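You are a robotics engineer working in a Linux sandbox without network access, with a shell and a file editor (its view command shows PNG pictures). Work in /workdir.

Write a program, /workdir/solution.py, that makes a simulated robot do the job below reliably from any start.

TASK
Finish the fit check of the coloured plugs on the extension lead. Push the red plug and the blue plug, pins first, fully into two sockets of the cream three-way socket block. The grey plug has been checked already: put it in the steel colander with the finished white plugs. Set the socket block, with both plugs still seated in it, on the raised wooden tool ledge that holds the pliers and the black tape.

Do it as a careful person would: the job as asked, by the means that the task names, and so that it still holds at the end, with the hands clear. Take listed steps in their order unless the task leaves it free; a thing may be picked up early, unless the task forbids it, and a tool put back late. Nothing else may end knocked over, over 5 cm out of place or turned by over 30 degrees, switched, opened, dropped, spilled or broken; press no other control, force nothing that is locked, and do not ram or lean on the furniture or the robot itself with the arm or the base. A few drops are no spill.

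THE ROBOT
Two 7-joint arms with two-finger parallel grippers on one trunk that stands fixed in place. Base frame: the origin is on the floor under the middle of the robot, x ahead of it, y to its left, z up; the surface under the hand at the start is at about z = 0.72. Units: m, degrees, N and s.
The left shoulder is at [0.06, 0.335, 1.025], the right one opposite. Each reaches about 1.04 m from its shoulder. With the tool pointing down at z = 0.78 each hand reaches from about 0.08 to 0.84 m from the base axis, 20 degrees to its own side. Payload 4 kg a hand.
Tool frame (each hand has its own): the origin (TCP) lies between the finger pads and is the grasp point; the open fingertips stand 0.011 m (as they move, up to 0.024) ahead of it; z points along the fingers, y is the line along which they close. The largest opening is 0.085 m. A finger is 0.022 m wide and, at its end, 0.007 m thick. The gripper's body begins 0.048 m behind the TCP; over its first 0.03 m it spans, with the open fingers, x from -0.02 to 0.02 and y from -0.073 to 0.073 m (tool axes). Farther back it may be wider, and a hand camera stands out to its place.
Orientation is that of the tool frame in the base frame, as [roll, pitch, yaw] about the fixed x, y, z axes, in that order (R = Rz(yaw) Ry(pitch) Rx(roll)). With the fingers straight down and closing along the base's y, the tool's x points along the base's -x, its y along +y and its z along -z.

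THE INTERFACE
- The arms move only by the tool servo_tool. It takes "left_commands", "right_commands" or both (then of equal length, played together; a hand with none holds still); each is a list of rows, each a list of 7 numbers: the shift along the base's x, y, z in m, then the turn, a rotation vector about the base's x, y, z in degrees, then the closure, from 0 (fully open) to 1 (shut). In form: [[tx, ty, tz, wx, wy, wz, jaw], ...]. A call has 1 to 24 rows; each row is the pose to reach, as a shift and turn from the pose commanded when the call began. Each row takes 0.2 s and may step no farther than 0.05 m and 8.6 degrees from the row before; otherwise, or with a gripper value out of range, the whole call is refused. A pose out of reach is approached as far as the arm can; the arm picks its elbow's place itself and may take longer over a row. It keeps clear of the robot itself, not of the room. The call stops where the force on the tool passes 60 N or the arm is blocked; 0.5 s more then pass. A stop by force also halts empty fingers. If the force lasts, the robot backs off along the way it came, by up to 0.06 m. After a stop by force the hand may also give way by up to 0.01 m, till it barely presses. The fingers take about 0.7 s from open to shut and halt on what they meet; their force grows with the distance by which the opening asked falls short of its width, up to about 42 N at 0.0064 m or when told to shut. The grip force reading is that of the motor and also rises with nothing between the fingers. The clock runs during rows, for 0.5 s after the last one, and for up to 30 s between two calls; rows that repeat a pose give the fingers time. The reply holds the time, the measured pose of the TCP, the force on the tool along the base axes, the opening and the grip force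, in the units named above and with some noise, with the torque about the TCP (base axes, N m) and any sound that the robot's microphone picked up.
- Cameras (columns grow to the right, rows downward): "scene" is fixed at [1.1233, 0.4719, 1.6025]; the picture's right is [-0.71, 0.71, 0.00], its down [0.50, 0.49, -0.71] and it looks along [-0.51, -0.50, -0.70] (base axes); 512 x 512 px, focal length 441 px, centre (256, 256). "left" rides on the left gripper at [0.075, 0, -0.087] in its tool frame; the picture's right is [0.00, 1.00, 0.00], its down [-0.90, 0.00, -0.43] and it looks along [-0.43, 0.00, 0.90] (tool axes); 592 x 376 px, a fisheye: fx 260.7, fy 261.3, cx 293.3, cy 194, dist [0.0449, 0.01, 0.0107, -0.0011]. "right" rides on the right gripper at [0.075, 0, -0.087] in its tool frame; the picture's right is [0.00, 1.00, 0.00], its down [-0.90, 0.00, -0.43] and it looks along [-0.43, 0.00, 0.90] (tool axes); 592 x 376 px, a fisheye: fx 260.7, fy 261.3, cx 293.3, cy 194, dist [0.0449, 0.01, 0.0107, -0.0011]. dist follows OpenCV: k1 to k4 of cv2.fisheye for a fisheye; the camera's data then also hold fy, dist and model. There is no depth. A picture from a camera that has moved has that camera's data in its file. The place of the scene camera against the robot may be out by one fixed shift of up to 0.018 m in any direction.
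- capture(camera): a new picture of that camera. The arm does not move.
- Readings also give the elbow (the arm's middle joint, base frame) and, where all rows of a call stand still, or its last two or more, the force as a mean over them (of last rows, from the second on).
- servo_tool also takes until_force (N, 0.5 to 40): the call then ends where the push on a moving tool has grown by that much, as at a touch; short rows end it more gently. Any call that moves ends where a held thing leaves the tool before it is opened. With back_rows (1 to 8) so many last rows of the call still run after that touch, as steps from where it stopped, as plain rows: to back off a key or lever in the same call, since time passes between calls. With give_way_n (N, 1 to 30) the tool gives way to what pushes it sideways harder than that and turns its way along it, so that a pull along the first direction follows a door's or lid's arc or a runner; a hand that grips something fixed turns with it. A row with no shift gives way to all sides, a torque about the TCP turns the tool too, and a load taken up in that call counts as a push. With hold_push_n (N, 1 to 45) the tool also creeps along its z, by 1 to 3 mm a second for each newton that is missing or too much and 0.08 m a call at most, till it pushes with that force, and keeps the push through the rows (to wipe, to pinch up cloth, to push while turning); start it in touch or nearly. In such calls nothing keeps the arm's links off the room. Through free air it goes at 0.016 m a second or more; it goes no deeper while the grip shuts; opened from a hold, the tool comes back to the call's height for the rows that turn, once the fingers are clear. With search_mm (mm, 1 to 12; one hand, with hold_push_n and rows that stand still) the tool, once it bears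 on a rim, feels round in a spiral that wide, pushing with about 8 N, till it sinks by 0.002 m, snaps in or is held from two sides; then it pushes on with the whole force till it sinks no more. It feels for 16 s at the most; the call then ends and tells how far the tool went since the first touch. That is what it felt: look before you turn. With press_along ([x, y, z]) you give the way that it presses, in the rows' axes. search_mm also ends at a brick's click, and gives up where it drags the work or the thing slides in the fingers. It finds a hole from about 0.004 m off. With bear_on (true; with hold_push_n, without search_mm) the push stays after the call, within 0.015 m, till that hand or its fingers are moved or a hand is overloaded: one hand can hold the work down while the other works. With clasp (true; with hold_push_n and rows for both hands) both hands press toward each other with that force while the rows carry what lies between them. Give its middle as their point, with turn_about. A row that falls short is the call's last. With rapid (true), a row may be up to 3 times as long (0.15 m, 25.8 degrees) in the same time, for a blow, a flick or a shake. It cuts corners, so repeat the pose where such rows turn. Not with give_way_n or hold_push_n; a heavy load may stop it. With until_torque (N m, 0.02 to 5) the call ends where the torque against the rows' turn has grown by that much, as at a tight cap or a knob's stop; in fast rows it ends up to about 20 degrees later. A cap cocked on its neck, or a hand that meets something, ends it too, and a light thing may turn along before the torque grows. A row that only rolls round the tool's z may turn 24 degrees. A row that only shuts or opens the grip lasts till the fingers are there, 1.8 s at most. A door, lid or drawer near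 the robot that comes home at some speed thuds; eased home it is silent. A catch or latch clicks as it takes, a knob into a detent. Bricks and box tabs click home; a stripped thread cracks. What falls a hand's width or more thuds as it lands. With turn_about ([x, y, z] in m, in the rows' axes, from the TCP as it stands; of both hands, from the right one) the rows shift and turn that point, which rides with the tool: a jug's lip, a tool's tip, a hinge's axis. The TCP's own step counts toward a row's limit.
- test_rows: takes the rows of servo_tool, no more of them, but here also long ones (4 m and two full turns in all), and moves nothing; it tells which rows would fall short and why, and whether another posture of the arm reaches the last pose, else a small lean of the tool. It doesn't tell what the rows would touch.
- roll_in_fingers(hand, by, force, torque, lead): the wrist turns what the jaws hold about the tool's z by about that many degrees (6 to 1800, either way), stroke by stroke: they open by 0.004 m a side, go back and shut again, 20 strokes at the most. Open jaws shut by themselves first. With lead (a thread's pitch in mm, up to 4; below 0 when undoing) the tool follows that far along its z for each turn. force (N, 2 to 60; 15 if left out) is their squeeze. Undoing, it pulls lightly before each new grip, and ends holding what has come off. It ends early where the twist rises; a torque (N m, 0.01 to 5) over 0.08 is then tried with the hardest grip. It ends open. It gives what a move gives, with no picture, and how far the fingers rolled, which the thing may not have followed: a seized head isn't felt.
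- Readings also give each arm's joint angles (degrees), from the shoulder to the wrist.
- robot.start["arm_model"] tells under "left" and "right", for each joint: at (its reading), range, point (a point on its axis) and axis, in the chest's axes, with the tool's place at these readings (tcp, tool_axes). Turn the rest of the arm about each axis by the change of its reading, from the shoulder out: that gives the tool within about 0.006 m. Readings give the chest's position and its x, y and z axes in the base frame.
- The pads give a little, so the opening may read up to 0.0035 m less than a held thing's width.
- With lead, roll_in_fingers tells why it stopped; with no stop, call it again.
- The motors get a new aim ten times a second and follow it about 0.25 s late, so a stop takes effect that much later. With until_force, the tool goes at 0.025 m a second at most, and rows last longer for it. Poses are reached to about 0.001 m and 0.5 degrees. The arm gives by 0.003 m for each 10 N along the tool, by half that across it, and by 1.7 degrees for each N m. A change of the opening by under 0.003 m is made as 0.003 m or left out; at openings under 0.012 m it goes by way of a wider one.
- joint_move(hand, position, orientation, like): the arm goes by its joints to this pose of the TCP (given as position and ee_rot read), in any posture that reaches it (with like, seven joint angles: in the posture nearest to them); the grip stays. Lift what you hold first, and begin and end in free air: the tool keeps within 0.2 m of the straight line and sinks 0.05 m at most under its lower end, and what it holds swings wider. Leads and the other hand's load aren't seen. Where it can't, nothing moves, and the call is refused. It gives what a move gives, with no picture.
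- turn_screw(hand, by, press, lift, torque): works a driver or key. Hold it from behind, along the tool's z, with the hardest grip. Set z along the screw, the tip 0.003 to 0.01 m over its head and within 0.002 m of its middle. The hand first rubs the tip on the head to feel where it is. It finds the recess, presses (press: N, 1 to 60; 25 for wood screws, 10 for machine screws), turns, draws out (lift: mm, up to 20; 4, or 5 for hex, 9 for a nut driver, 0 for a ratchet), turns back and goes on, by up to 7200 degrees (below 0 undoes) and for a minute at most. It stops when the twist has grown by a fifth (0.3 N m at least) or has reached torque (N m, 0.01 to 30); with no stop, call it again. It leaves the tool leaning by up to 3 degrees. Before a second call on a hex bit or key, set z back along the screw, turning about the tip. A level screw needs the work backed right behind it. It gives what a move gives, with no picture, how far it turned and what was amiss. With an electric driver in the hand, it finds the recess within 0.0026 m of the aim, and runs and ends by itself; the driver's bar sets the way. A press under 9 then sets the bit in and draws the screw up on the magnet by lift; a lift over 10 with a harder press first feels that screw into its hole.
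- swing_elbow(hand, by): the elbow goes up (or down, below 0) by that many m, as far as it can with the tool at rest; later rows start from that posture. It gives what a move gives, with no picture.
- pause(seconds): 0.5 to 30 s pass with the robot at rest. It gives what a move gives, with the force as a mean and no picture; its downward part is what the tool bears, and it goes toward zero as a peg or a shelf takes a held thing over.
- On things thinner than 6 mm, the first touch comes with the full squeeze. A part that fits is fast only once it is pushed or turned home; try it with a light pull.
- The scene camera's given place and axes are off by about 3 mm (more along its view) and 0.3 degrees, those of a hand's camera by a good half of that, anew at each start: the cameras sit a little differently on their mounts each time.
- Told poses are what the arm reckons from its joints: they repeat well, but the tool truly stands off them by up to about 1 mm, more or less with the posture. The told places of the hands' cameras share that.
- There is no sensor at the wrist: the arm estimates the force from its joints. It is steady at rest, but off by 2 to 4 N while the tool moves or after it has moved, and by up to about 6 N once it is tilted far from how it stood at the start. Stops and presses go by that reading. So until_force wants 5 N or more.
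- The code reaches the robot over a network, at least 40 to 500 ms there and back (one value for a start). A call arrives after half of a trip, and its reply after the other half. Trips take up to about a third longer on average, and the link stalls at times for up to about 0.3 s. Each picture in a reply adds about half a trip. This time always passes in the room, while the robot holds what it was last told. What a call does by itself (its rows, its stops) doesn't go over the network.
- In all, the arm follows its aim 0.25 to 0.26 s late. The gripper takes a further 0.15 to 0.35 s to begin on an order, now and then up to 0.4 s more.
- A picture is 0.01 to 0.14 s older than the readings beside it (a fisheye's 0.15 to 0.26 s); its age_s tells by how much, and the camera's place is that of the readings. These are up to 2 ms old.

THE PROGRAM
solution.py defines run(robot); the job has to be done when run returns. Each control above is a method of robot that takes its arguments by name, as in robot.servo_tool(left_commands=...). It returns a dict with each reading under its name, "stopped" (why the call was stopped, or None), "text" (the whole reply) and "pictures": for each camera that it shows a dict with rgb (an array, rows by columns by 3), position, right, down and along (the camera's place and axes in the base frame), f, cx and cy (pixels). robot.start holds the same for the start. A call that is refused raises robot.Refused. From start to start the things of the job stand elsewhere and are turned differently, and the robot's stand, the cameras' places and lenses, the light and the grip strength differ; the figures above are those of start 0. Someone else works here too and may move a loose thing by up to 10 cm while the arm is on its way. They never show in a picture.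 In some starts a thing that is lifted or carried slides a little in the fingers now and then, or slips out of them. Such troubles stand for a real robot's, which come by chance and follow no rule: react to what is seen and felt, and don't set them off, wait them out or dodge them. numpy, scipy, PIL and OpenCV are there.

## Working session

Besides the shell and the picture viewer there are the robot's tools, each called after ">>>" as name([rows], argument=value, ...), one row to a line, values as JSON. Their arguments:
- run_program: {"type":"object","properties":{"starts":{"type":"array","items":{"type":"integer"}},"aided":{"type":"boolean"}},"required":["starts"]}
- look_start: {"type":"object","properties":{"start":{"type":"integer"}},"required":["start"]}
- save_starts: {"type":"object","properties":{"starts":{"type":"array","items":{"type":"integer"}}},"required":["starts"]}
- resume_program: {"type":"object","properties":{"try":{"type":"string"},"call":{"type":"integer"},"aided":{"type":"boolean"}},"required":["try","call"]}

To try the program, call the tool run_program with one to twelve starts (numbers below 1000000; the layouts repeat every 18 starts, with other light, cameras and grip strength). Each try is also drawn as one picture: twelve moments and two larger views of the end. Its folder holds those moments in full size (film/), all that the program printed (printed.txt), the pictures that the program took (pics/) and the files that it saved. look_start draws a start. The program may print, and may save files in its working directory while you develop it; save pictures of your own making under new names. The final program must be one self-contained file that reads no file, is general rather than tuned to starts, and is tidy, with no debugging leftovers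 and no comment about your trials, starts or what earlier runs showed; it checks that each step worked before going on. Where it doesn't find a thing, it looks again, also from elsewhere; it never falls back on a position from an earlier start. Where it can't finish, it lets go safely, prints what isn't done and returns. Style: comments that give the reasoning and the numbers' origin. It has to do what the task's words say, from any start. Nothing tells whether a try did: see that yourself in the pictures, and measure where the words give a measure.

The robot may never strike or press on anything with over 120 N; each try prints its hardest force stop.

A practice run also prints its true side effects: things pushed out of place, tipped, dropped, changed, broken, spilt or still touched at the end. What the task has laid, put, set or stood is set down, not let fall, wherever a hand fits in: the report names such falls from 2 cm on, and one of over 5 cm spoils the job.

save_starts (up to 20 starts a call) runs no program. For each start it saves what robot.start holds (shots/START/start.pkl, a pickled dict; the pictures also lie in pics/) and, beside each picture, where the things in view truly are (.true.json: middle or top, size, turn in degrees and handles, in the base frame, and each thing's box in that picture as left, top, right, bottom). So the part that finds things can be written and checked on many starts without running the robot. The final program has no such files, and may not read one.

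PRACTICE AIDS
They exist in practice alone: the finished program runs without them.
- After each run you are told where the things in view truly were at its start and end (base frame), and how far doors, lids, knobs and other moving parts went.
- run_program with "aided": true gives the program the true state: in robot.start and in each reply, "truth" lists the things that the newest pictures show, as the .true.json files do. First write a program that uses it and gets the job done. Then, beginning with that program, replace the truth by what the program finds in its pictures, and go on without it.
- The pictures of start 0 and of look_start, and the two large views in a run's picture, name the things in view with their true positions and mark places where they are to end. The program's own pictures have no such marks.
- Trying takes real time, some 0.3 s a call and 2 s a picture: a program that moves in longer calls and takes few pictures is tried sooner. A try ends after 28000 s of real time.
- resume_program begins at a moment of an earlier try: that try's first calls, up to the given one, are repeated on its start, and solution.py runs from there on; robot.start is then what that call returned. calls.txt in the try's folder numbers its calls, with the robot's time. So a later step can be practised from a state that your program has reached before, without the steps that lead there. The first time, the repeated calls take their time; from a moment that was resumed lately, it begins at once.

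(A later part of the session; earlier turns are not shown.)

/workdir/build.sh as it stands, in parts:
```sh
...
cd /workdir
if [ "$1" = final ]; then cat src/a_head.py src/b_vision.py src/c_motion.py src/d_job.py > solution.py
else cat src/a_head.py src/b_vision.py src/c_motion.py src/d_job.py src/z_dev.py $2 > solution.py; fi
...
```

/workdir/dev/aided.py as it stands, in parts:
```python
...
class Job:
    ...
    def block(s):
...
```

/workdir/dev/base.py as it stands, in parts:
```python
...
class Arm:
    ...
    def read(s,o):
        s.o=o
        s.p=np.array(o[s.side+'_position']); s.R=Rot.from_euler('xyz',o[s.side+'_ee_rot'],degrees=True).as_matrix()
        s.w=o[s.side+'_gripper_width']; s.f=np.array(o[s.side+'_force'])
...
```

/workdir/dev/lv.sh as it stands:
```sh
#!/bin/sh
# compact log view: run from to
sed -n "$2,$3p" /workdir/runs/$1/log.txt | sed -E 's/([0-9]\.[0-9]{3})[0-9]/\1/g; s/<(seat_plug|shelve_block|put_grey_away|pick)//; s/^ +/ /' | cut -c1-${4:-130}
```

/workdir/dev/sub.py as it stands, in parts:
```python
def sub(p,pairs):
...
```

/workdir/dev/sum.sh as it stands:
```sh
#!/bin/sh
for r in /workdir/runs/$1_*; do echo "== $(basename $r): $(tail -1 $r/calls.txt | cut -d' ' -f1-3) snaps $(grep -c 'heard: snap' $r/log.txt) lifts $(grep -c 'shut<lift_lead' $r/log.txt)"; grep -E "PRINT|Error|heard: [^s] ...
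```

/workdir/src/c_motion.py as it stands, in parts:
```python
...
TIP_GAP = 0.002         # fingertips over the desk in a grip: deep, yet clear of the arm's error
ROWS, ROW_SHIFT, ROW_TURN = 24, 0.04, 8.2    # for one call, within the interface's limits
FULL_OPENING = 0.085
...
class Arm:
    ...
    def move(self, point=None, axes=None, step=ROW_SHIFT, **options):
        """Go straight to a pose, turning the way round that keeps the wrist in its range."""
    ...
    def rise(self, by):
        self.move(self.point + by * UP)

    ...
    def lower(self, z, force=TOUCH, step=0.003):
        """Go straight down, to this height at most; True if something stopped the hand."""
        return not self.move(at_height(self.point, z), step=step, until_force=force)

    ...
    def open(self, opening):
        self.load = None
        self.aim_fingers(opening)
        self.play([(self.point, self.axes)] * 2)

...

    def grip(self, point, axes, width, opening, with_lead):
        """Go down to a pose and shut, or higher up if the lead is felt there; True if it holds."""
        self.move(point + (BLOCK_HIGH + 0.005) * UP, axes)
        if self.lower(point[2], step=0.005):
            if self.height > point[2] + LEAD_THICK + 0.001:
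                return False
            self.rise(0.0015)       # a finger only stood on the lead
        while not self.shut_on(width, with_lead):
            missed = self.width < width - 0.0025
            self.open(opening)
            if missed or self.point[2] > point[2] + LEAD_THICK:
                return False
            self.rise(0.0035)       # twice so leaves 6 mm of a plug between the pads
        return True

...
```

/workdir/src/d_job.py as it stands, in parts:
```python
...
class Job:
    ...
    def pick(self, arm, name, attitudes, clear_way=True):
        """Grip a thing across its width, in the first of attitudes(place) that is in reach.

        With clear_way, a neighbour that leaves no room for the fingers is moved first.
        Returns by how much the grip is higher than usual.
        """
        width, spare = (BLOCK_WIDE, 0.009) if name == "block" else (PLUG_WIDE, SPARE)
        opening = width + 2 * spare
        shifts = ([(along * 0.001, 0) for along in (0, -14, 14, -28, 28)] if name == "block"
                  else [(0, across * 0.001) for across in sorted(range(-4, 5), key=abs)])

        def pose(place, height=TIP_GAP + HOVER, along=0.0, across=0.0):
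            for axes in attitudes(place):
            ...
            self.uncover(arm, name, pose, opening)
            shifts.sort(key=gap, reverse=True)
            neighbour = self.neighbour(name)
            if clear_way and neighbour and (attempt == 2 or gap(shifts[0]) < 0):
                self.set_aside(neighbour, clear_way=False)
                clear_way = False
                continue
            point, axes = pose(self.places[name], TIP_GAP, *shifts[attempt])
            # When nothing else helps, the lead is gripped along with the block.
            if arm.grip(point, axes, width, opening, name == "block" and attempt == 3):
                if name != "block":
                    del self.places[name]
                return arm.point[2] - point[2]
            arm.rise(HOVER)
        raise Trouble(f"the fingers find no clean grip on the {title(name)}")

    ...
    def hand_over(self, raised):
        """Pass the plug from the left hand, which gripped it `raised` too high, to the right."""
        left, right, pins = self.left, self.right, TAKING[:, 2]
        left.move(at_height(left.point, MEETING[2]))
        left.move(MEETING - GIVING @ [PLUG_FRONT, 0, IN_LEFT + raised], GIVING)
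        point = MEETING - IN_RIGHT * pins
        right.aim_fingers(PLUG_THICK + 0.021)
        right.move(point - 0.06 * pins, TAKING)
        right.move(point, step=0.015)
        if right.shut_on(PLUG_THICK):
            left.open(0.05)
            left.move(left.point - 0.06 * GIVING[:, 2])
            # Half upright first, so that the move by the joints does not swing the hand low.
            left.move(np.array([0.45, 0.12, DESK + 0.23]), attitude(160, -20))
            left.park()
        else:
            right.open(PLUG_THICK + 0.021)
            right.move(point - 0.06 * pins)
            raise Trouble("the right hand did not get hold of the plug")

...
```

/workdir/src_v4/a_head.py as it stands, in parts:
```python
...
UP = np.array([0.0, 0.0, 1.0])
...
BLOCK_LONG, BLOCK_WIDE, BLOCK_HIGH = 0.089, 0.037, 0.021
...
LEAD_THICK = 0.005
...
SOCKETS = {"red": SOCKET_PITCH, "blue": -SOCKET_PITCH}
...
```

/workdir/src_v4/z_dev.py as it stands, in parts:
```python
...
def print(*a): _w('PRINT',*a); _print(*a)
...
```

>>> run_program(starts=[688101,681139], aided=true)

```text
start 688101: the program ran to its end; ended at 225 s after 131 calls; force stops 0; side effects: none; picture: runs/029_start688101/film.png
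truly, at the start (base frame, m): red plug middle [0.5, 0.075, 0.727], turned -90.0 degrees; three-way socket block middle [0.463, -0.11, 0.73], turned -178.0 degrees; blue plug middle [0.5, -0.025, 0.727], turned -90.0 degrees; grey plug middle [0.55, -0.25, 0.727], turned -90.0 degrees; steel colander middle [0.775, -0.144, 0.763], turned -117.0 degrees; tool ledge top [0.6, 0.325, 0.805], turned -90.0 degrees; pliers handle middle [0.597, 0.294, 0.81], turned to 0.0 degrees (shut 0.0, open 36.0); steel pliers middle [0.602, 0.282, 0.809], turned -90.0 degrees; insulating tape roll middle [0.664, 0.321, 0.814], turned -70.0 degrees; black screwdriver middle [0.616, 0.37, 0.814], turned 95.0 degrees; glass cup middle [0.716, 0.289, 0.839], turned -90.0 degrees; extension cord middle [0.464, 0.123, 0.678]; plug cover middle [0.683, 0.12, 0.731], turned 48.0 degrees
truly, at the end (base frame, m): red plug middle [0.505, 0.289, 0.836], turned -1.0 degrees; three-way socket block middle [0.505, 0.317, 0.815], turned -1.0 degrees; blue plug middle [0.505, 0.345, 0.836], turned -1.0 degrees; grey plug middle [0.762, -0.145, 0.745], turned -100.0 degrees; steel colander middle [0.775, -0.144, 0.763], turned -117.0 degrees; tool ledge top [0.6, 0.325, 0.805], turned -90.0 degrees; black screwdriver middle [0.616, 0.37, 0.814], turned 95.0 degrees; pliers handle middle [0.597, 0.294, 0.81], turned to 0.0 degrees (shut 0.0, open 36.0); steel pliers middle [0.602, 0.282, 0.809], turned -90.0 degrees; insulating tape roll middle [0.664, 0.321, 0.814], turned -70.0 degrees; green plug middle [0.53, -0.4, 0.727], turned -90.0 degrees; glass cup middle [0.716, 0.289, 0.839], turned -90.0 degrees; orange tester screwdriver middle [0.66, -0.434, 0.726], turned 0.0 degrees; extension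 cord middle [0.465, 0.148, 0.688]
truly, parts that move: pliers handle turns from 0 (shut) to 36 (open) degrees: 0 at the start, 0 to 0 on the way, 0 at the end; right box flap turns from 0 (shut) to 212 (open) degrees: 212 at the start, 212 to 212 on the way, 212 at the end; left box flap turns from 0 (shut) to 204 (open) degrees: 204 at the start, 204 to 204 on the way, 204 at the end
all done

start 681139: the program ran to its end; ended at 218 s after 125 calls; force stops 0; side effects: none; picture: runs/029_start681139/film.png
truly, at the start (base frame, m): red plug middle [0.5, 0.025, 0.727], turned -90.0 degrees; three-way socket block middle [0.489, -0.186, 0.73], turned 26.0 degrees; blue plug middle [0.5, -0.075, 0.727], turned -90.0 degrees; grey plug middle [0.55, -0.3, 0.727], turned -90.0 degrees; steel colander middle [0.775, -0.194, 0.763], turned -117.0 degrees; tool ledge top [0.6, 0.275, 0.805], turned -90.0 degrees; pliers handle middle [0.597, 0.244, 0.81], turned to 0.0 degrees (shut 0.0, open 36.0); steel pliers middle [0.602, 0.232, 0.809], turned -90.0 degrees; insulating tape roll middle [0.664, 0.271, 0.814], turned -70.0 degrees; glass cup middle [0.716, 0.239, 0.839], turned -90.0 degrees; black screwdriver middle [0.616, 0.32, 0.814], turned 95.0 degrees; plug cover middle [0.683, 0.07, 0.731], turned 48.0 degrees; extension cord middle [0.476, 0.033, 0.698]; white plug middle [0.737, 0.07, 0.761], turned 172.0 degrees; left box flap middle [0.797, 0.149, 0.79], turned to 204.0 degrees (shut 0.0, open 204.0); white plug middle [0.759, 0.098, 0.746], turned 135.0 degrees
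truly, at the end (base frame, m): red plug middle [0.507, 0.243, 0.836], turned 180.0 degrees; three-way socket block middle [0.507, 0.271, 0.815], turned 0.0 degrees; blue plug middle [0.508, 0.299, 0.836], turned 180.0 degrees; grey plug middle [0.761, -0.192, 0.744], turned -96.0 degrees; steel colander middle [0.775, -0.194, 0.763], turned -117.0 degrees; tool ledge top [0.6, 0.275, 0.805], turned -90.0 degrees; black screwdriver middle [0.616, 0.32, 0.814], turned 95.0 degrees; green plug middle [0.53, -0.45, 0.727], turned -90.0 degrees; pliers handle middle [0.597, 0.244, 0.81], turned to 0.0 degrees (shut 0.0, open 36.0); steel pliers middle [0.602, 0.232, 0.809], turned -90.0 degrees; insulating tape roll middle [0.664, 0.271, 0.814], turned -70.0 degrees; glass cup middle [0.716, 0.239, 0.839], turned -90.0 degrees; orange tester screwdriver middle [0.66, -0.484, 0.726], turned 0.0 degrees; extension cord middle [0.483, 0.102, 0.712]
truly, parts that move: pliers handle turns from 0 (shut) to 36 (open) degrees: 0 at the start, 0 to 0 on the way, 0 at the end; left box flap turns from 0 (shut) to 204 (open) degrees: 204 at the start, 204 to 204 on the way, 204 at the end; right box flap turns from 0 (shut) to 212 (open) degrees: 212 at the start, 212 to 212 on the way, 212 at the end
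all done
```

```bash
cd /workdir && sh dev/lv.sh 029_start688101 38 72 170
```

```text
25 48.4 L shut<shut_on<grip [0.499, -0.027, 0.748] w 0.028 f -0.9 
26 49.6 L hand_over<seat_nexts [0.500, -0.027, 0.83] w 0.028 f -2.2 
27 52.6 L hand_over<seat_nexts [0.512, -0.062, 0.851] w 0.028 f 0.6 
28 55.5 R hand_over<seat_nexts [0.558, -0.108, 0.901] w 0.035 f -1.8 
29 57.0 R hand_over<seat_nexts [0.532, -0.083, 0.854] w 0.035 f -0.7 
30 58.8 R shut<shut_on<hand_over [0.533, -0.083, 0.853] w 0.015 f -1.9 
31 60.4 L open<hand_over<seat_next [0.512, -0.062, 0.850] w 0.05 f 1.8 
32 61.3 L hand_over<seat_nexts [0.477, -0.029, 0.887] w 0.05 f 1.5 
33 63.9 L hand_over<seat_nexts [0.450, 0.12, 0.949] w 0.05 f -0.2 
34 66.2 L park<hand_over<seat_next [0.449, 0.419, 1.000] w 0.05 f -0.4 [-14, 15, -2, 98, 1, 67, 147]
35 68.8 R travel<close_in<enter_socket [0.469, -0.136, 0.870] w 0.015 f -2.6 
36 69.7 R travel<close_in<enter_socket [0.468, -0.136, 0.829] w 0.014 f -0.4 
37 PIC 5 right close_in<enter_socket<insert
 T red plug [0.476, 0.065, 0.727] -131.0 90
 T three-way [0.457, -0.133, 0.73] -179.0 0
 T blue plug [0.468, -0.136, 0.801] -178.0 1
 = find_block Place([ 0.461 -0.131] -88.5 s1.42)
38 71.3 R travel<close_in<enter_socket [0.462, -0.159, 0.829] w 0.014 f -1.6 
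39 PIC 6 right close_in<enter_socket<insert
 T blue plug [0.461, -0.159, 0.802] -178.0 1
 = find_block Place([ 0.461 -0.132] -88.9 s1.44)
40 72.9 R enter_socket<insert<seat_next [0.461, -0.146, 0.805] w 0.014 f -1.4 
41 74.4 R lower<enter_socket<insert [0.460, -0.146, 0.795] w 0.014 f -0.6  TOUCH
42 PIC 7 right enter_socket<insert<seat_next
 T blue plug [0.459, -0.146, 0.768] -179.0 1
 = pin_to_hole blue [-0.001 -0.015  0.    ]
43 75.3 R rise<enter_socket<insert [0.460, -0.146, 0.799] w 0.014 f -3.6 
44 76.7 R enter_socket<insert<seat_next [0.459, -0.162, 0.798] w 0.014 f -2.7 
45 78.7 R lower<enter_socket<insert [0.459, -0.161, 0.789] w 0.014 f -2.8  TOUCH
46 82.1 R lower<insert<seat_next [0.459, -0.161, 0.778] w 0.015 f 0.5 [25, 39, 4, 108, -5, 33, -17] heard: snap TOUCH
47 83.8 R open<insert<seat_next [0.459, -0.162, 0.778] w 0.026 f -1.0 
48 84.8 R rise<insert<seat_next [0.459, -0.162, 0.823] w 0.026 f -3.1 
 = caught blue True
49 85.8 R travel<look_from<survey [0.458, -0.162, 0.87] w 0.027 f -0.3 
50 87.3 R travel<look_from<survey [0.559, -0.201, 0.999] w 0.027 f -1.0 
```

>>> run_program(starts=[752811,319335,893045,440940,956050,832490,890802,787163,643257,52210], aided=true)

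```text
start 752811: the program ran to its end; ended at 232 s after 126 calls; force stops 0; side effects: none; picture: runs/030_start752811/film.png
truly, at the start (base frame, m): red plug middle [0.5, 0.075, 0.727], turned -90.0 degrees; three-way socket block middle [0.463, -0.11, 0.73], turned -178.0 degrees; blue plug middle [0.5, -0.025, 0.727], turned -90.0 degrees; grey plug middle [0.55, -0.25, 0.727], turned -90.0 degrees; steel colander middle [0.775, -0.144, 0.763], turned -117.0 degrees; tool ledge top [0.6, 0.325, 0.805], turned -90.0 degrees; pliers handle middle [0.597, 0.294, 0.81], turned to 0.0 degrees (shut 0.0, open 36.0); steel pliers middle [0.602, 0.282, 0.809], turned -90.0 degrees; insulating tape roll middle [0.664, 0.321, 0.814], turned -70.0 degrees; black screwdriver middle [0.616, 0.37, 0.814], turned 95.0 degrees; glass cup middle [0.716, 0.289, 0.839], turned -90.0 degrees; extension cord middle [0.464, 0.123, 0.678]; plug cover middle [0.683, 0.12, 0.731], turned 48.0 degrees
truly, at the end (base frame, m): red plug middle [0.505, 0.295, 0.836], turned 0.0 degrees; three-way socket block middle [0.505, 0.323, 0.815], turned 0.0 degrees; blue plug middle [0.504, 0.351, 0.836], turned 0.0 degrees; grey plug middle [0.761, -0.146, 0.744], turned -95.0 degrees; steel colander middle [0.775, -0.144, 0.763], turned -117.0 degrees; tool ledge top [0.6, 0.325, 0.805], turned -90.0 degrees; black screwdriver middle [0.616, 0.37, 0.814], turned 95.0 degrees; pliers handle middle [0.597, 0.294, 0.81], turned to 0.0 degrees (shut 0.0, open 36.0); steel pliers middle [0.602, 0.282, 0.809], turned -90.0 degrees; insulating tape roll middle [0.664, 0.321, 0.814], turned -70.0 degrees; green plug middle [0.53, -0.4, 0.727], turned -90.0 degrees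; glass cup middle [0.716, 0.289, 0.839], turned -90.0 degrees; orange tester screwdriver middle [0.66, -0.434, 0.726], turned 0.0 degrees; extension cord middle [0.466, 0.153, 0.689]
truly, parts that move: pliers handle turns from 0 (shut) to 36 (open) degrees: 0 at the start, 0 to 0 on the way, 0 at the end; right box flap turns from 0 (shut) to 212 (open) degrees: 212 at the start, 212 to 212 on the way, 212 at the end; left box flap turns from 0 (shut) to 204 (open) degrees: 204 at the start, 204 to 204 on the way, 204 at the end
all done

start 319335: the program ran to its end; ended at 242 s after 133 calls; force stops 0; side effects: none; picture: runs/030_start319335/film.png
truly, at the start (base frame, m): red plug middle [0.5, 0.075, 0.727], turned -90.0 degrees; three-way socket block middle [0.463, -0.11, 0.73], turned -178.0 degrees; blue plug middle [0.5, -0.025, 0.727], turned -90.0 degrees; grey plug middle [0.55, -0.25, 0.727], turned -90.0 degrees; steel colander middle [0.775, -0.144, 0.763], turned -117.0 degrees; tool ledge top [0.6, 0.325, 0.805], turned -90.0 degrees; pliers handle middle [0.597, 0.294, 0.81], turned to 0.0 degrees (shut 0.0, open 36.0); steel pliers middle [0.602, 0.282, 0.809], turned -90.0 degrees; green plug middle [0.53, -0.4, 0.727], turned -90.0 degrees; white plug middle [0.722, -0.121, 0.74], turned 161.0 degrees; extension cord middle [0.464, 0.123, 0.678]; insulating tape roll middle [0.664, 0.321, 0.814], turned -70.0 degrees; white plug middle [0.747, -0.2, 0.737], turned 85.0 degrees; white plug middle [0.728, -0.159, 0.733], turned -151.0 degrees; glass cup middle [0.716, 0.289, 0.839], turned -90.0 degrees; black screwdriver middle [0.616, 0.37, 0.814], turned 95.0 degrees
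truly, at the end (base frame, m): red plug middle [0.507, 0.29, 0.836], turned 0.0 degrees; three-way socket block middle [0.507, 0.318, 0.815], turned 0.0 degrees; blue plug middle [0.506, 0.346, 0.836], turned 0.0 degrees; grey plug middle [0.761, -0.148, 0.743], turned -93.0 degrees; steel colander middle [0.775, -0.144, 0.763], turned -117.0 degrees; tool ledge top [0.6, 0.325, 0.805], turned -90.0 degrees; black screwdriver middle [0.616, 0.37, 0.814], turned 95.0 degrees; pliers handle middle [0.597, 0.294, 0.81], turned to 0.0 degrees (shut 0.0, open 36.0); steel pliers middle [0.602, 0.282, 0.809], turned -90.0 degrees; insulating tape roll middle [0.664, 0.321, 0.814], turned -70.0 degrees; green plug middle [0.53, -0.4, 0.727], turned -90.0 degrees; glass cup middle [0.716, 0.289, 0.839], turned -90.0 degrees; orange tester screwdriver middle [0.66, -0.434, 0.726], turned 0.0 degrees; extension cord middle [0.465, 0.143, 0.688]
truly, parts that move: pliers handle turns from 0 (shut) to 36 (open) degrees: 0 at the start, 0 to 0 on the way, 0 at the end; right box flap turns from 0 (shut) to 212 (open) degrees: 212 at the start, 212 to 212 on the way, 212 at the end; left box flap turns from 0 (shut) to 204 (open) degrees: 204 at the start, 204 to 204 on the way, 204 at the end
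all done

start 893045: the program ran to its end; ended at 265 s after 125 calls; force stops 0; side effects: none; picture: runs/030_start893045/film.png
truly, at the start (base frame, m): red plug middle [0.55, 0.075, 0.727], turned -90.0 degrees; three-way socket block middle [0.496, -0.104, 0.73], turned 51.0 degrees; blue plug middle [0.55, -0.025, 0.727], turned -90.0 degrees; grey plug middle [0.6, -0.25, 0.727], turned -90.0 degrees; steel colander middle [0.825, -0.144, 0.763], turned -117.0 degrees; tool ledge top [0.65, 0.325, 0.805], turned -90.0 degrees; pliers handle middle [0.647, 0.294, 0.81], turned to 0.0 degrees (shut 0.0, open 36.0); steel pliers middle [0.652, 0.282, 0.809], turned -90.0 degrees; insulating tape roll middle [0.714, 0.321, 0.814], turned -70.0 degrees; black screwdriver middle [0.666, 0.37, 0.814], turned 95.0 degrees; extension cord middle [0.518, 0.101, 0.689]
truly, at the end (base frame, m): red plug middle [0.555, 0.299, 0.836], turned -178.0 degrees; three-way socket block middle [0.554, 0.327, 0.815], turned 2.0 degrees; blue plug middle [0.553, 0.355, 0.836], turned -178.0 degrees; grey plug middle [0.808, -0.148, 0.743], turned -92.0 degrees; steel colander middle [0.825, -0.144, 0.763], turned -117.0 degrees; tool ledge top [0.65, 0.325, 0.805], turned -90.0 degrees; pliers handle middle [0.647, 0.294, 0.81], turned to -0.0 degrees (shut 0.0, open 36.0); black screwdriver middle [0.666, 0.37, 0.814], turned 95.0 degrees; steel pliers middle [0.652, 0.282, 0.809], turned -90.0 degrees; green plug middle [0.58, -0.4, 0.727], turned -90.0 degrees; insulating tape roll middle [0.714, 0.321, 0.814], turned -70.0 degrees; glass cup middle [0.766, 0.289, 0.839], turned -90.0 degrees; orange tester screwdriver middle [0.71, -0.434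, 0.726], turned 0.0 degrees; extension cord middle [0.525, 0.151, 0.7]
truly, parts that move: pliers handle turns from 0 (shut) to 36 (open) degrees: 0 at the start, 0 to 0 on the way, -0 at the end; right box flap turns from 0 (shut) to 212 (open) degrees: 212 at the start, 212 to 212 on the way, 212 at the end; left box flap turns from 0 (shut) to 204 (open) degrees: 204 at the start, 204 to 204 on the way, 204 at the end
all done

start 440940: the program ran to its end; ended at 226 s after 125 calls; force stops 0; side effects: none; picture: runs/030_start440940/film.png
truly, at the start (base frame, m): red plug middle [0.5, 0.075, 0.727], turned -90.0 degrees; three-way socket block middle [0.469, -0.117, 0.73], turned 127.0 degrees; blue plug middle [0.5, -0.025, 0.727], turned -90.0 degrees; grey plug middle [0.55, -0.25, 0.727], turned -90.0 degrees; steel colander middle [0.775, -0.144, 0.763], turned -117.0 degrees; tool ledge top [0.6, 0.325, 0.805], turned -90.0 degrees; pliers handle middle [0.597, 0.294, 0.81], turned to 0.0 degrees (shut 0.0, open 36.0); steel pliers middle [0.602, 0.282, 0.809], turned -90.0 degrees; insulating tape roll middle [0.664, 0.321, 0.814], turned -70.0 degrees; black screwdriver middle [0.616, 0.37, 0.814], turned 95.0 degrees; glass cup middle [0.716, 0.289, 0.839], turned -90.0 degrees; extension cord middle [0.465, 0.136, 0.674]; green plug middle [0.53, -0.4, 0.727], turned -90.0 degrees; plug cover middle [0.683, 0.12, 0.731], turned 48.0 degrees; lead plug middle [0.683, 0.12, 0.724], turned 48.0 degrees
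truly, at the end (base frame, m): red plug middle [0.507, 0.298, 0.836], turned 1.0 degrees; three-way socket block middle [0.507, 0.326, 0.815], turned 1.0 degrees; blue plug middle [0.507, 0.354, 0.836], turned 1.0 degrees; grey plug middle [0.763, -0.144, 0.744], turned -97.0 degrees; steel colander middle [0.775, -0.144, 0.763], turned -117.0 degrees; tool ledge top [0.6, 0.325, 0.805], turned -90.0 degrees; black screwdriver middle [0.616, 0.37, 0.814], turned 95.0 degrees; pliers handle middle [0.597, 0.294, 0.81], turned to 0.0 degrees (shut 0.0, open 36.0); steel pliers middle [0.602, 0.282, 0.809], turned -90.0 degrees; insulating tape roll middle [0.664, 0.321, 0.814], turned -70.0 degrees; green plug middle [0.53, -0.4, 0.727], turned -90.0 degrees; glass cup middle [0.716, 0.289, 0.839], turned -90.0 degrees; orange tester screwdriver middle [0.66, -0.434, 0.726], turned 0.0 degrees; extension cord middle [0.466, 0.169, 0.686]
truly, parts that move: pliers handle turns from 0 (shut) to 36 (open) degrees: 0 at the start, 0 to 0 on the way, 0 at the end; right box flap turns from 0 (shut) to 212 (open) degrees: 212 at the start, 212 to 212 on the way, 212 at the end; left box flap turns from 0 (shut) to 204 (open) degrees: 204 at the start, 204 to 204 on the way, 204 at the end
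all done

start 956050: the program ran to its end; ended at 206 s after 125 calls; force stops 0; side effects: none; picture: runs/030_start956050/film.png
truly, at the start (base frame, m): red plug middle [0.45, -0.025, 0.727], turned -90.0 degrees; three-way socket block middle [0.429, -0.209, 0.73], turned 34.0 degrees; blue plug middle [0.45, -0.125, 0.727], turned -90.0 degrees; grey plug middle [0.5, -0.35, 0.727], turned -90.0 degrees; steel colander middle [0.725, -0.244, 0.763], turned -117.0 degrees; tool ledge top [0.55, 0.225, 0.805], turned -90.0 degrees; pliers handle middle [0.547, 0.194, 0.81], turned to 0.0 degrees (shut 0.0, open 36.0); steel pliers middle [0.552, 0.182, 0.809], turned -90.0 degrees; green plug middle [0.48, -0.5, 0.727], turned -90.0 degrees; insulating tape roll middle [0.614, 0.221, 0.814], turned -70.0 degrees; glass cup middle [0.666, 0.189, 0.839], turned -90.0 degrees; black screwdriver middle [0.566, 0.27, 0.814], turned 95.0 degrees; orange tester screwdriver middle [0.61, -0.534, 0.726], turned 0.0 degrees; white plug middle [0.697, -0.3, 0.737], turned 85.0 degrees; extension cord middle [0.422, -0.007, 0.692]; plug cover middle [0.633, 0.02, 0.731], turned 48.0 degrees
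truly, at the end (base frame, m): red plug middle [0.453, 0.2, 0.836], turned 179.0 degrees; three-way socket block middle [0.453, 0.228, 0.815], turned -1.0 degrees; blue plug middle [0.454, 0.256, 0.836], turned 179.0 degrees; grey plug middle [0.712, -0.247, 0.743], turned -93.0 degrees; steel colander middle [0.725, -0.244, 0.763], turned -117.0 degrees; tool ledge top [0.55, 0.225, 0.805], turned -90.0 degrees; black screwdriver middle [0.566, 0.27, 0.814], turned 95.0 degrees; green plug middle [0.48, -0.5, 0.727], turned -90.0 degrees; pliers handle middle [0.547, 0.194, 0.81], turned to -0.0 degrees (shut 0.0, open 36.0); insulating tape roll middle [0.614, 0.221, 0.814], turned -70.0 degrees; steel pliers middle [0.552, 0.182, 0.809], turned -90.0 degrees; orange tester screwdriver middle [0.61, -0.534, 0.726], turned 0.0 degrees; glass cup middle [0.666, 0.189, 0.839], turned -90.0 degrees; white plug middle [0.697, -0.3, 0.737], turned 85.0 degrees; white plug middle [0.678, -0.259, 0.732], turned -151.0 degrees; white plug middle [0.672, -0.221, 0.74], turned 161.0 degrees
truly, parts that move: pliers handle turns from 0 (shut) to 36 (open) degrees: 0 at the start, 0 to 0 on the way, -0 at the end; right box flap turns from 0 (shut) to 212 (open) degrees: 212 at the start, 212 to 212 on the way, 212 at the end; left box flap turns from 0 (shut) to 204 (open) degrees: 204 at the start, 204 to 204 on the way, 204 at the end
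all done

start 832490: the program ran to its end; ended at 285 s after 144 calls; force stops 0; side effects: none; picture: runs/030_start832490/film.png
truly, at the start (base frame, m): red plug middle [0.55, 0.025, 0.727], turned -90.0 degrees; three-way socket block middle [0.603, -0.152, 0.73], turned 149.0 degrees; blue plug middle [0.55, -0.075, 0.727], turned -90.0 degrees; grey plug middle [0.6, -0.3, 0.727], turned -90.0 degrees; steel colander middle [0.825, -0.194, 0.763], turned -117.0 degrees; tool ledge top [0.65, 0.275, 0.805], turned -90.0 degrees; pliers handle middle [0.647, 0.244, 0.81], turned to 0.0 degrees (shut 0.0, open 36.0); steel pliers middle [0.652, 0.232, 0.809], turned -90.0 degrees; insulating tape roll middle [0.714, 0.271, 0.814], turned -70.0 degrees; black screwdriver middle [0.666, 0.32, 0.814], turned 95.0 degrees; glass cup middle [0.766, 0.239, 0.839], turned -90.0 degrees; extension cord middle [0.519, 0.104, 0.672]; plug cover middle [0.733, 0.07, 0.731], turned 48.0 degrees; lead plug middle [0.733, 0.07, 0.724], turned 48.0 degrees; white plug middle [0.787, 0.07, 0.761], turned 172.0 degrees; green plug middle [0.58, -0.45, 0.727], turned -90.0 degrees
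truly, at the end (base frame, m): red plug middle [0.557, 0.245, 0.836], turned 0.0 degrees; three-way socket block middle [0.557, 0.273, 0.815], turned 0.0 degrees; blue plug middle [0.556, 0.301, 0.836], turned 0.0 degrees; grey plug middle [0.808, -0.194, 0.743], turned -97.0 degrees; steel colander middle [0.825, -0.194, 0.763], turned -117.0 degrees; tool ledge top [0.65, 0.275, 0.805], turned -90.0 degrees; black screwdriver middle [0.666, 0.32, 0.814], turned 95.0 degrees; green plug middle [0.58, -0.45, 0.727], turned -90.0 degrees; pliers handle middle [0.647, 0.244, 0.81], turned to 0.0 degrees (shut 0.0, open 36.0); steel pliers middle [0.652, 0.232, 0.809], turned -90.0 degrees; insulating tape roll middle [0.714, 0.271, 0.814], turned -70.0 degrees; orange tester screwdriver middle [0.71, -0.484, 0.726], turned 0.0 degrees; glass cup middle [0.766, 0.239, 0.839], turned -90.0 degrees; extension cord middle [0.505, 0.138, 0.684]
truly, parts that move: pliers handle turns from 0 (shut) to 36 (open) degrees: 0 at the start, 0 to 0 on the way, 0 at the end; right box flap turns from 0 (shut) to 212 (open) degrees: 212 at the start, 212 to 212 on the way, 212 at the end; left box flap turns from 0 (shut) to 204 (open) degrees: 204 at the start, 204 to 204 on the way, 204 at the end
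trying to set the socket block on the ledge: a held thing slipped out near the right hand
all done

start 890802: the program ran to its end; ended at 246 s after 151 calls; force stops 0; side effects: none; picture: runs/030_start890802/film.png
truly, at the start (base frame, m): red plug middle [0.55, 0.025, 0.727], turned -90.0 degrees; three-way socket block middle [0.614, -0.169, 0.73], turned 22.0 degrees; blue plug middle [0.55, -0.075, 0.727], turned -90.0 degrees; grey plug middle [0.6, -0.3, 0.727], turned -90.0 degrees; steel colander middle [0.825, -0.194, 0.763], turned -117.0 degrees; tool ledge top [0.65, 0.275, 0.805], turned -90.0 degrees; pliers handle middle [0.647, 0.244, 0.81], turned to 0.0 degrees (shut 0.0, open 36.0); steel pliers middle [0.652, 0.232, 0.809], turned -90.0 degrees; insulating tape roll middle [0.714, 0.271, 0.814], turned -70.0 degrees; black screwdriver middle [0.666, 0.32, 0.814], turned 95.0 degrees; glass cup middle [0.766, 0.239, 0.839], turned -90.0 degrees; extension cord middle [0.635, -0.029, 0.727]; plug cover middle [0.733, 0.07, 0.731], turned 48.0 degrees; lead plug middle [0.733, 0.07, 0.724], turned 48.0 degrees; white plug middle [0.787, 0.07, 0.761], turned 172.0 degrees; green plug middle [0.58, -0.45, 0.727], turned -90.0 degrees
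truly, at the end (base frame, m): red plug middle [0.555, 0.249, 0.836], turned -180.0 degrees; three-way socket block middle [0.554, 0.277, 0.815], turned 0.0 degrees; blue plug middle [0.554, 0.305, 0.836], turned -180.0 degrees; grey plug middle [0.804, -0.197, 0.742], turned -90.0 degrees; steel colander middle [0.825, -0.194, 0.763], turned -117.0 degrees; tool ledge top [0.65, 0.275, 0.805], turned -90.0 degrees; black screwdriver middle [0.666, 0.32, 0.814], turned 95.0 degrees; green plug middle [0.58, -0.45, 0.727], turned -90.0 degrees; pliers handle middle [0.647, 0.244, 0.81], turned to 0.0 degrees (shut 0.0, open 36.0); steel pliers middle [0.652, 0.232, 0.809], turned -90.0 degrees; insulating tape roll middle [0.714, 0.271, 0.814], turned -70.0 degrees; orange tester screwdriver middle [0.71, -0.484, 0.726], turned 0.0 degrees; glass cup middle [0.766, 0.239, 0.839], turned -90.0 degrees; extension cord middle [0.586, 0.093, 0.746]
truly, parts that move: pliers handle turns from 0 (shut) to 36 (open) degrees: 0 at the start, 0 to 0 on the way, 0 at the end; right box flap turns from 0 (shut) to 212 (open) degrees: 212 at the start, 212 to 212 on the way, 212 at the end; left box flap turns from 0 (shut) to 204 (open) degrees: 204 at the start, 204 to 204 on the way, 204 at the end
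all done

start 787163: the program ran to its end; ended at 211 s after 122 calls; force stops 0; side effects: none; picture: runs/030_start787163/film.png
truly, at the start (base frame, m): red plug middle [0.55, 0.025, 0.727], turned -90.0 degrees; three-way socket block middle [0.571, -0.177, 0.73], turned -65.0 degrees; blue plug middle [0.55, -0.075, 0.727], turned -90.0 degrees; grey plug middle [0.6, -0.3, 0.727], turned -90.0 degrees; steel colander middle [0.825, -0.194, 0.763], turned -117.0 degrees; tool ledge top [0.65, 0.275, 0.805], turned -90.0 degrees; pliers handle middle [0.647, 0.244, 0.81], turned to 0.0 degrees (shut 0.0, open 36.0); steel pliers middle [0.652, 0.232, 0.809], turned -90.0 degrees; extension cord middle [0.494, 0.008, 0.679]; insulating tape roll middle [0.714, 0.271, 0.814], turned -70.0 degrees; green plug middle [0.58, -0.45, 0.727], turned -90.0 degrees; black screwdriver middle [0.666, 0.32, 0.814], turned 95.0 degrees; glass cup middle [0.766, 0.239, 0.839], turned -90.0 degrees; plug cover middle [0.733, 0.07, 0.731], turned 48.0 degrees; lead plug middle [0.733, 0.07, 0.724], turned 48.0 degrees; white plug middle [0.787, 0.07, 0.761], turned 172.0 degrees
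truly, at the end (base frame, m): red plug middle [0.559, 0.245, 0.836], turned 1.0 degrees; three-way socket block middle [0.558, 0.273, 0.815], turned 1.0 degrees; blue plug middle [0.557, 0.301, 0.836], turned 1.0 degrees; grey plug middle [0.805, -0.192, 0.738], turned -90.0 degrees; steel colander middle [0.825, -0.194, 0.763], turned -117.0 degrees; tool ledge top [0.65, 0.275, 0.805], turned -90.0 degrees; black screwdriver middle [0.666, 0.32, 0.814], turned 95.0 degrees; green plug middle [0.58, -0.45, 0.727], turned -90.0 degrees; pliers handle middle [0.647, 0.244, 0.81], turned to 0.0 degrees (shut 0.0, open 36.0); steel pliers middle [0.652, 0.232, 0.809], turned -90.0 degrees; insulating tape roll middle [0.714, 0.271, 0.814], turned -70.0 degrees; orange tester screwdriver middle [0.71, -0.484, 0.726], turned 0.0 degrees; glass cup middle [0.766, 0.239, 0.839], turned -90.0 degrees
truly, parts that move: pliers handle turns from 0 (shut) to 36 (open) degrees: 0 at the start, 0 to 0 on the way, 0 at the end; right box flap turns from 0 (shut) to 212 (open) degrees: 212 at the start, 212 to 212 on the way, 212 at the end; left box flap turns from 0 (shut) to 204 (open) degrees: 204 at the start, 204 to 204 on the way, 204 at the end
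all done

start 643257: the program ran to its end; ended at 260 s after 128 calls; force stops 0; side effects: none; picture: runs/030_start643257/film.png
truly, at the start (base frame, m): red plug middle [0.45, 0.025, 0.727], turned -90.0 degrees; three-way socket block middle [0.488, -0.199, 0.73], turned -177.0 degrees; blue plug middle [0.45, -0.075, 0.727], turned -90.0 degrees; grey plug middle [0.5, -0.3, 0.727], turned -90.0 degrees; steel colander middle [0.725, -0.194, 0.763], turned -117.0 degrees; tool ledge top [0.55, 0.275, 0.805], turned -90.0 degrees; green plug middle [0.48, -0.45, 0.727], turned -90.0 degrees; steel pliers middle [0.552, 0.232, 0.809], turned -90.0 degrees; pliers handle middle [0.547, 0.244, 0.81], turned to 0.0 degrees (shut 0.0, open 36.0); orange tester screwdriver middle [0.61, -0.484, 0.726], turned 0.0 degrees; extension cord middle [0.416, 0.08, 0.675]; white plug middle [0.697, -0.25, 0.737], turned 85.0 degrees; white plug middle [0.678, -0.209, 0.733], turned -151.0 degrees; white plug middle [0.672, -0.171, 0.74], turned 161.0 degrees; insulating tape roll middle [0.614, 0.271, 0.814], turned -70.0 degrees; white plug middle [0.734, -0.258, 0.737], turned -82.0 degrees
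truly, at the end (base frame, m): red plug middle [0.457, 0.244, 0.836], turned 1.0 degrees; three-way socket block middle [0.457, 0.272, 0.815], turned 1.0 degrees; blue plug middle [0.455, 0.3, 0.836], turned 1.0 degrees; grey plug middle [0.713, -0.196, 0.743], turned -94.0 degrees; steel colander middle [0.725, -0.194, 0.763], turned -117.0 degrees; tool ledge top [0.55, 0.275, 0.805], turned -90.0 degrees; black screwdriver middle [0.566, 0.32, 0.814], turned 95.0 degrees; pliers handle middle [0.547, 0.244, 0.81], turned to 0.0 degrees (shut 0.0, open 36.0); green plug middle [0.48, -0.45, 0.727], turned -90.0 degrees; steel pliers middle [0.552, 0.232, 0.809], turned -90.0 degrees; insulating tape roll middle [0.614, 0.271, 0.814], turned -70.0 degrees; glass cup middle [0.666, 0.239, 0.839], turned -90.0 degrees; orange tester screwdriver middle [0.61, -0.484, 0.726], turned 0.0 degrees; white plug middle [0.697, -0.25, 0.737], turned 85.0 degrees; extension cord middle [0.41, 0.111, 0.686]
truly, parts that move: pliers handle turns from 0 (shut) to 36 (open) degrees: 0 at the start, 0 to 0 on the way, 0 at the end; right box flap turns from 0 (shut) to 212 (open) degrees: 212 at the start, 212 to 212 on the way, 212 at the end; left box flap turns from 0 (shut) to 204 (open) degrees: 204 at the start, 204 to 204 on the way, 204 at the end
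all done

start 52210: the program ran to its end; ended at 240 s after 126 calls; force stops 0; side effects: none; picture: runs/030_start52210/film.png
truly, at the start (base frame, m): red plug middle [0.55, 0.075, 0.727], turned -90.0 degrees; three-way socket block middle [0.626, 0.013, 0.73], turned -180.0 degrees; blue plug middle [0.55, -0.025, 0.727], turned -90.0 degrees; grey plug middle [0.6, -0.25, 0.727], turned -90.0 degrees; steel colander middle [0.825, -0.144, 0.763], turned -117.0 degrees; tool ledge top [0.65, 0.325, 0.805], turned -90.0 degrees; pliers handle middle [0.647, 0.294, 0.81], turned to 0.0 degrees (shut 0.0, open 36.0); steel pliers middle [0.652, 0.282, 0.809], turned -90.0 degrees; black screwdriver middle [0.666, 0.37, 0.814], turned 95.0 degrees; insulating tape roll middle [0.714, 0.321, 0.814], turned -70.0 degrees; glass cup middle [0.766, 0.289, 0.839], turned -90.0 degrees; extension cord middle [0.525, 0.183, 0.672]
truly, at the end (base frame, m): red plug middle [0.553, 0.29, 0.836], turned 0.0 degrees; three-way socket block middle [0.553, 0.318, 0.815], turned 0.0 degrees; blue plug middle [0.552, 0.346, 0.836], turned 0.0 degrees; grey plug middle [0.809, -0.146, 0.741], turned -93.0 degrees; steel colander middle [0.825, -0.144, 0.763], turned -117.0 degrees; tool ledge top [0.65, 0.325, 0.805], turned -90.0 degrees; pliers handle middle [0.647, 0.294, 0.81], turned to 0.0 degrees (shut 0.0, open 36.0); black screwdriver middle [0.666, 0.37, 0.814], turned 95.0 degrees; steel pliers middle [0.652, 0.282, 0.809], turned -90.0 degrees; green plug middle [0.58, -0.4, 0.727], turned -90.0 degrees; insulating tape roll middle [0.714, 0.321, 0.814], turned -70.0 degrees; glass cup middle [0.766, 0.289, 0.839], turned -90.0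 degrees; extension cord middle [0.51, 0.189, 0.683]; orange tester screwdriver middle [0.71, -0.434, 0.726], turned 0.0 degrees
truly, parts that move: pliers handle turns from 0 (shut) to 36 (open) degrees: 0 at the start, 0 to 0 on the way, 0 at the end; right box flap turns from 0 (shut) to 212 (open) degrees: 212 at the start, 212 to 212 on the way, 212 at the end; left box flap turns from 0 (shut) to 204 (open) degrees: 204 at the start, 204 to 204 on the way, 204 at the end
all done
```

```bash
cd /workdir && sh dev/sum.sh 030; for r in 029_start688101 030_start752811 030_start319335; do echo == $r; grep -E -m7 "shut_on<grip|open<grip" runs/$r/log.txt | cut -c1-120; done; grep -n "PRINT trying" -B14 -A16 runs/030_start832490/log.txt | cut -c1-150
```

```text
== 030_start319335: 133 242.0 s snaps 2 lifts 0
PRINT all done
== 030_start440940: 125 225.9 s snaps 2 lifts 0
PRINT all done
== 030_start52210: 126 239.6 s snaps 2 lifts 0
PRINT all done
== 030_start643257: 128 260.3 s snaps 2 lifts 0
PRINT all done
== 030_start752811: 126 232.0 s snaps 2 lifts 0
PRINT all done
== 030_start787163: 122 211.0 s snaps 2 lifts 0
PRINT all done
== 030_start832490: 144 284.7 s snaps 2 lifts 0
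115 219.7 R lower<set_down<put_on_desk [0.5346, -0.1076, 0.7723] w 0.0 f -0.9 [16, 49, -16, 89, 17, 45, 22] stopped in row 1 (right hand): the held thing left the tool
PRINT trying to set the socket block on the ledge: a held thing slipped out near the right hand
PRINT all done
== 030_start890802: 151 245.9 s snaps 2 lifts 2
PRINT all done
== 030_start893045: 125 264.4 s snaps 2 lifts 0
PRINT all done
== 030_start956050: 125 205.8 s snaps 2 lifts 0
PRINT all done
== 029_start688101
22 44.0 L shut<shut_on<grip [0.4986, -0.0404, 0.7485] w 0.0308 f -1.4 
23 46.1 L open<grip<pick [0.4984, -0.0399, 0.7488] w 0.0396 f -0.6 
25 48.4 L shut<shut_on<grip [0.4998, -0.0272, 0.7489] w 0.0284 f -0.9 
62 108.2 L shut<shut_on<grip [0.476, 0.0635, 0.7455] w 0.0284 f -0.4 
94 157.8 R shut<shut_on<grip [0.545, -0.2499, 0.7478] w 0.0284 f 0.2 
118 197.6 L shut<shut_on<grip [0.4596, -0.1352, 0.7448] w 0.0372 f -0.3 
== 030_start752811
22 40.6 L shut<shut_on<grip [0.4987, -0.026, 0.7481] w 0.0289 f 4.4 
57 103.0 L shut<shut_on<grip [0.4978, 0.076, 0.7454] w 0.0286 f 0.5 
89 158.3 R shut<shut_on<grip [0.5404, -0.25, 0.7477] w 0.0286 f 0.9 
113 203.9 L shut<shut_on<grip [0.463, -0.1109, 0.7449] w 0.0367 f 0.4 
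== 030_start319335
22 43.4 L shut<shut_on<grip [0.4955, -0.0447, 0.7494] w 0.0309 f 0.6 
23 45.6 L open<grip<pick [0.495, -0.0441, 0.7494] w 0.0394 f 0.7 
25 48.3 L shut<shut_on<grip [0.4971, -0.0289, 0.7497] w 0.0286 f 0.1 
64 111.7 L shut<shut_on<grip [0.4631, 0.0594, 0.7458] w 0.0286 f 1.5 
96 167.5 R shut<shut_on<grip [0.5418, -0.2518, 0.7477] w 0.0286 f 1.8 
120 212.9 L shut<shut_on<grip [0.4571, -0.1425, 0.7451] w 0.0367 f 1.4 
153-      = find_block Place([ 0.6063 -0.152 ] 58.1 s1.76)
154-      = find_plug green Place([ 0.5829 -0.4486] -179.4 s0.91)
155-      = free_spot [ 0.534 -0.108  0.72 ]
156-107 208.1 R travel<close_in<uncover [0.6073, -0.152, 0.8696] w 0.0551 f -0.2 
157-108 209.3 R travel<close_in<uncover [0.6066, -0.1515, 0.8079] w 0.0551 f 0.0 
158-109 PIC 20 right close_in<uncover<pick
159-      = find_block Place([ 0.6043 -0.1507] 60.4 s1.77)
160-      = lead_on_top block []
161-110 212.2 R grip<pick<set_aside [0.605, -0.1501, 0.7711] w 0.0551 f -0.1 
162-111 214.2 R lower<grip<pick [0.6046, -0.15, 0.7449] w 0.0551 f -1.5 
163-112 216.2 R shut<shut_on<grip [0.6047, -0.15, 0.7453] w 0.0367 f 1.1 
164-113 217.5 R put_on_desk<set_aside<bring_in_reach [0.6044, -0.1502, 0.7732] w 0.0367 f -1.3 
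165-114 218.9 R put_on_desk<set_aside<bring_in_reach [0.5348, -0.1081, 0.7729] w 0.0371 f -1.6 
166-115 219.7 R lower<set_down<put_on_desk [0.5346, -0.1076, 0.7723] w 0.0 f -0.9 [16, 49, -16, 89, 17, 45, 22] stopped in row 1 (right hand): the hel
167:PRINT trying to set the socket block on the ledge: a held thing slipped out near the right hand
168-116 221.4 R open<let_go<recover [0.5346, -0.1076, 0.7723] w 0.0119 f -0.8 
169-117 223.5 R park<recover<attempt [0.5342, -0.1079, 0.9405] w 0.0119 f -0.9 
170-118 226.2 R park<recover<attempt [0.4201, -0.4806, 1.0007] w 0.0119 f 0.3 [-24, 14, -1, 99, 0, 67, 23]
171-119 228.2 L travel<look_from<look_from [0.5926, 0.2849, 0.9993] w 0.05 f 1.6 
172-120 PIC 21 left look_from<look_from<ledge_views
173-      T red plug [0.553, -0.093, 0.751] 145.0 0
174-      T three-way [0.537, -0.115, 0.73] 145.0 0
175-      T blue plug [0.521, -0.139, 0.751] 145.0 0
176-      = find_block None
177-      = free_lane Place([0.5571 0.2852] 0.2 s0.84)
178-121 231.6 L park<survey<shelve_block [0.4497, 0.4204, 1.0006] w 0.05 f 0.2 [-15, 15, -2, 98, 1, 67, 148]
179-122 233.9 R travel<look_from<survey [0.5606, -0.1994, 0.9993] w 0.0119 f 0.0 
180-123 PIC 22 right look_from<survey<shelve_block
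181-      = find_block Place([ 0.5401 -0.1153] 52.8 s1.62)
182-      = find_plug green Place([ 0.5832 -0.4488] -176.9 s0.89)
183-124 239.4 R park<pick<shelve_block [0.4198, -0.4805, 1.0003] w 0.0119 f 0.1 [-22, 14, 1, 100, 0, 67, 23]
```

```bash
cd /workdir && python3 - <<'E'
exec(open('/workdir/dev/sub.py').read())
sub('c_motion.py',[
('''    def grip(self, point, axes, width, opening, with_lead):
        """Go down to a pose and shut, or higher up if the lead is felt there; True if it holds."""
        self.move(point + (BLOCK_HIGH + 0.005) * UP, axes)
        if self.lower(point[2], step=0.005):
''','''    def grip(self, point, axes, width, opening, shallow, with_lead):
        """Go down to a pose and shut, or higher up if the lead is felt there; True if it holds."""
        self.move(point + (BLOCK_HIGH + 0.005) * UP, axes)
        if self.lower(point[2] + shallow * OVER_LEAD, step=0.005):
'''),
('''            self.rise(0.0035)       # twice so leaves 6 mm of a plug between the pads
''','''            self.rise(OVER_LEAD)    # twice so leaves 6 mm of a plug between the pads
'''),
('''ROWS, ROW_SHIFT''','''OVER_LEAD = LEAD_THICK + 0.0005 - TIP_GAP    # so much higher they clear a lead on the desk
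ROWS, ROW_SHIFT'''),
])
sub('d_job.py',[
('''            # When nothing else helps, the lead is gripped along with the block.
            if arm.grip(point, axes, width, opening, name == "block" and attempt == 3):
''','''            # The lead winds between the coloured plugs, so they are gripped above it from the
            # outset. When nothing else helps, it is gripped along with the block.
            if arm.grip(point, axes, width, opening, shallow=name in SOCKETS,
                        with_lead=name == "block" and attempt == 3):
'''),
('Returns by how much the grip is higher than usual.','Returns by how much the grip is higher than the deepest one.'),
('"""Pass the plug from the left hand, which gripped it `raised` too high, to the right."""','"""Pass the plug from the left hand, whose grip is `raised` so much, to the right."""'),
])
E
./build.sh dev; python3 -c "
import random; random.seed(6)
print([random.randrange(1000,55000)*18+l for l in (15,15,2,11,12,16,13,14,17,3,4,6)])"
```

```text
1379 solution.py
[953871, 694905, 987608, 113051, 590178, 917152, 326623, 61448, 18539, 189723, 799888, 709836]
```

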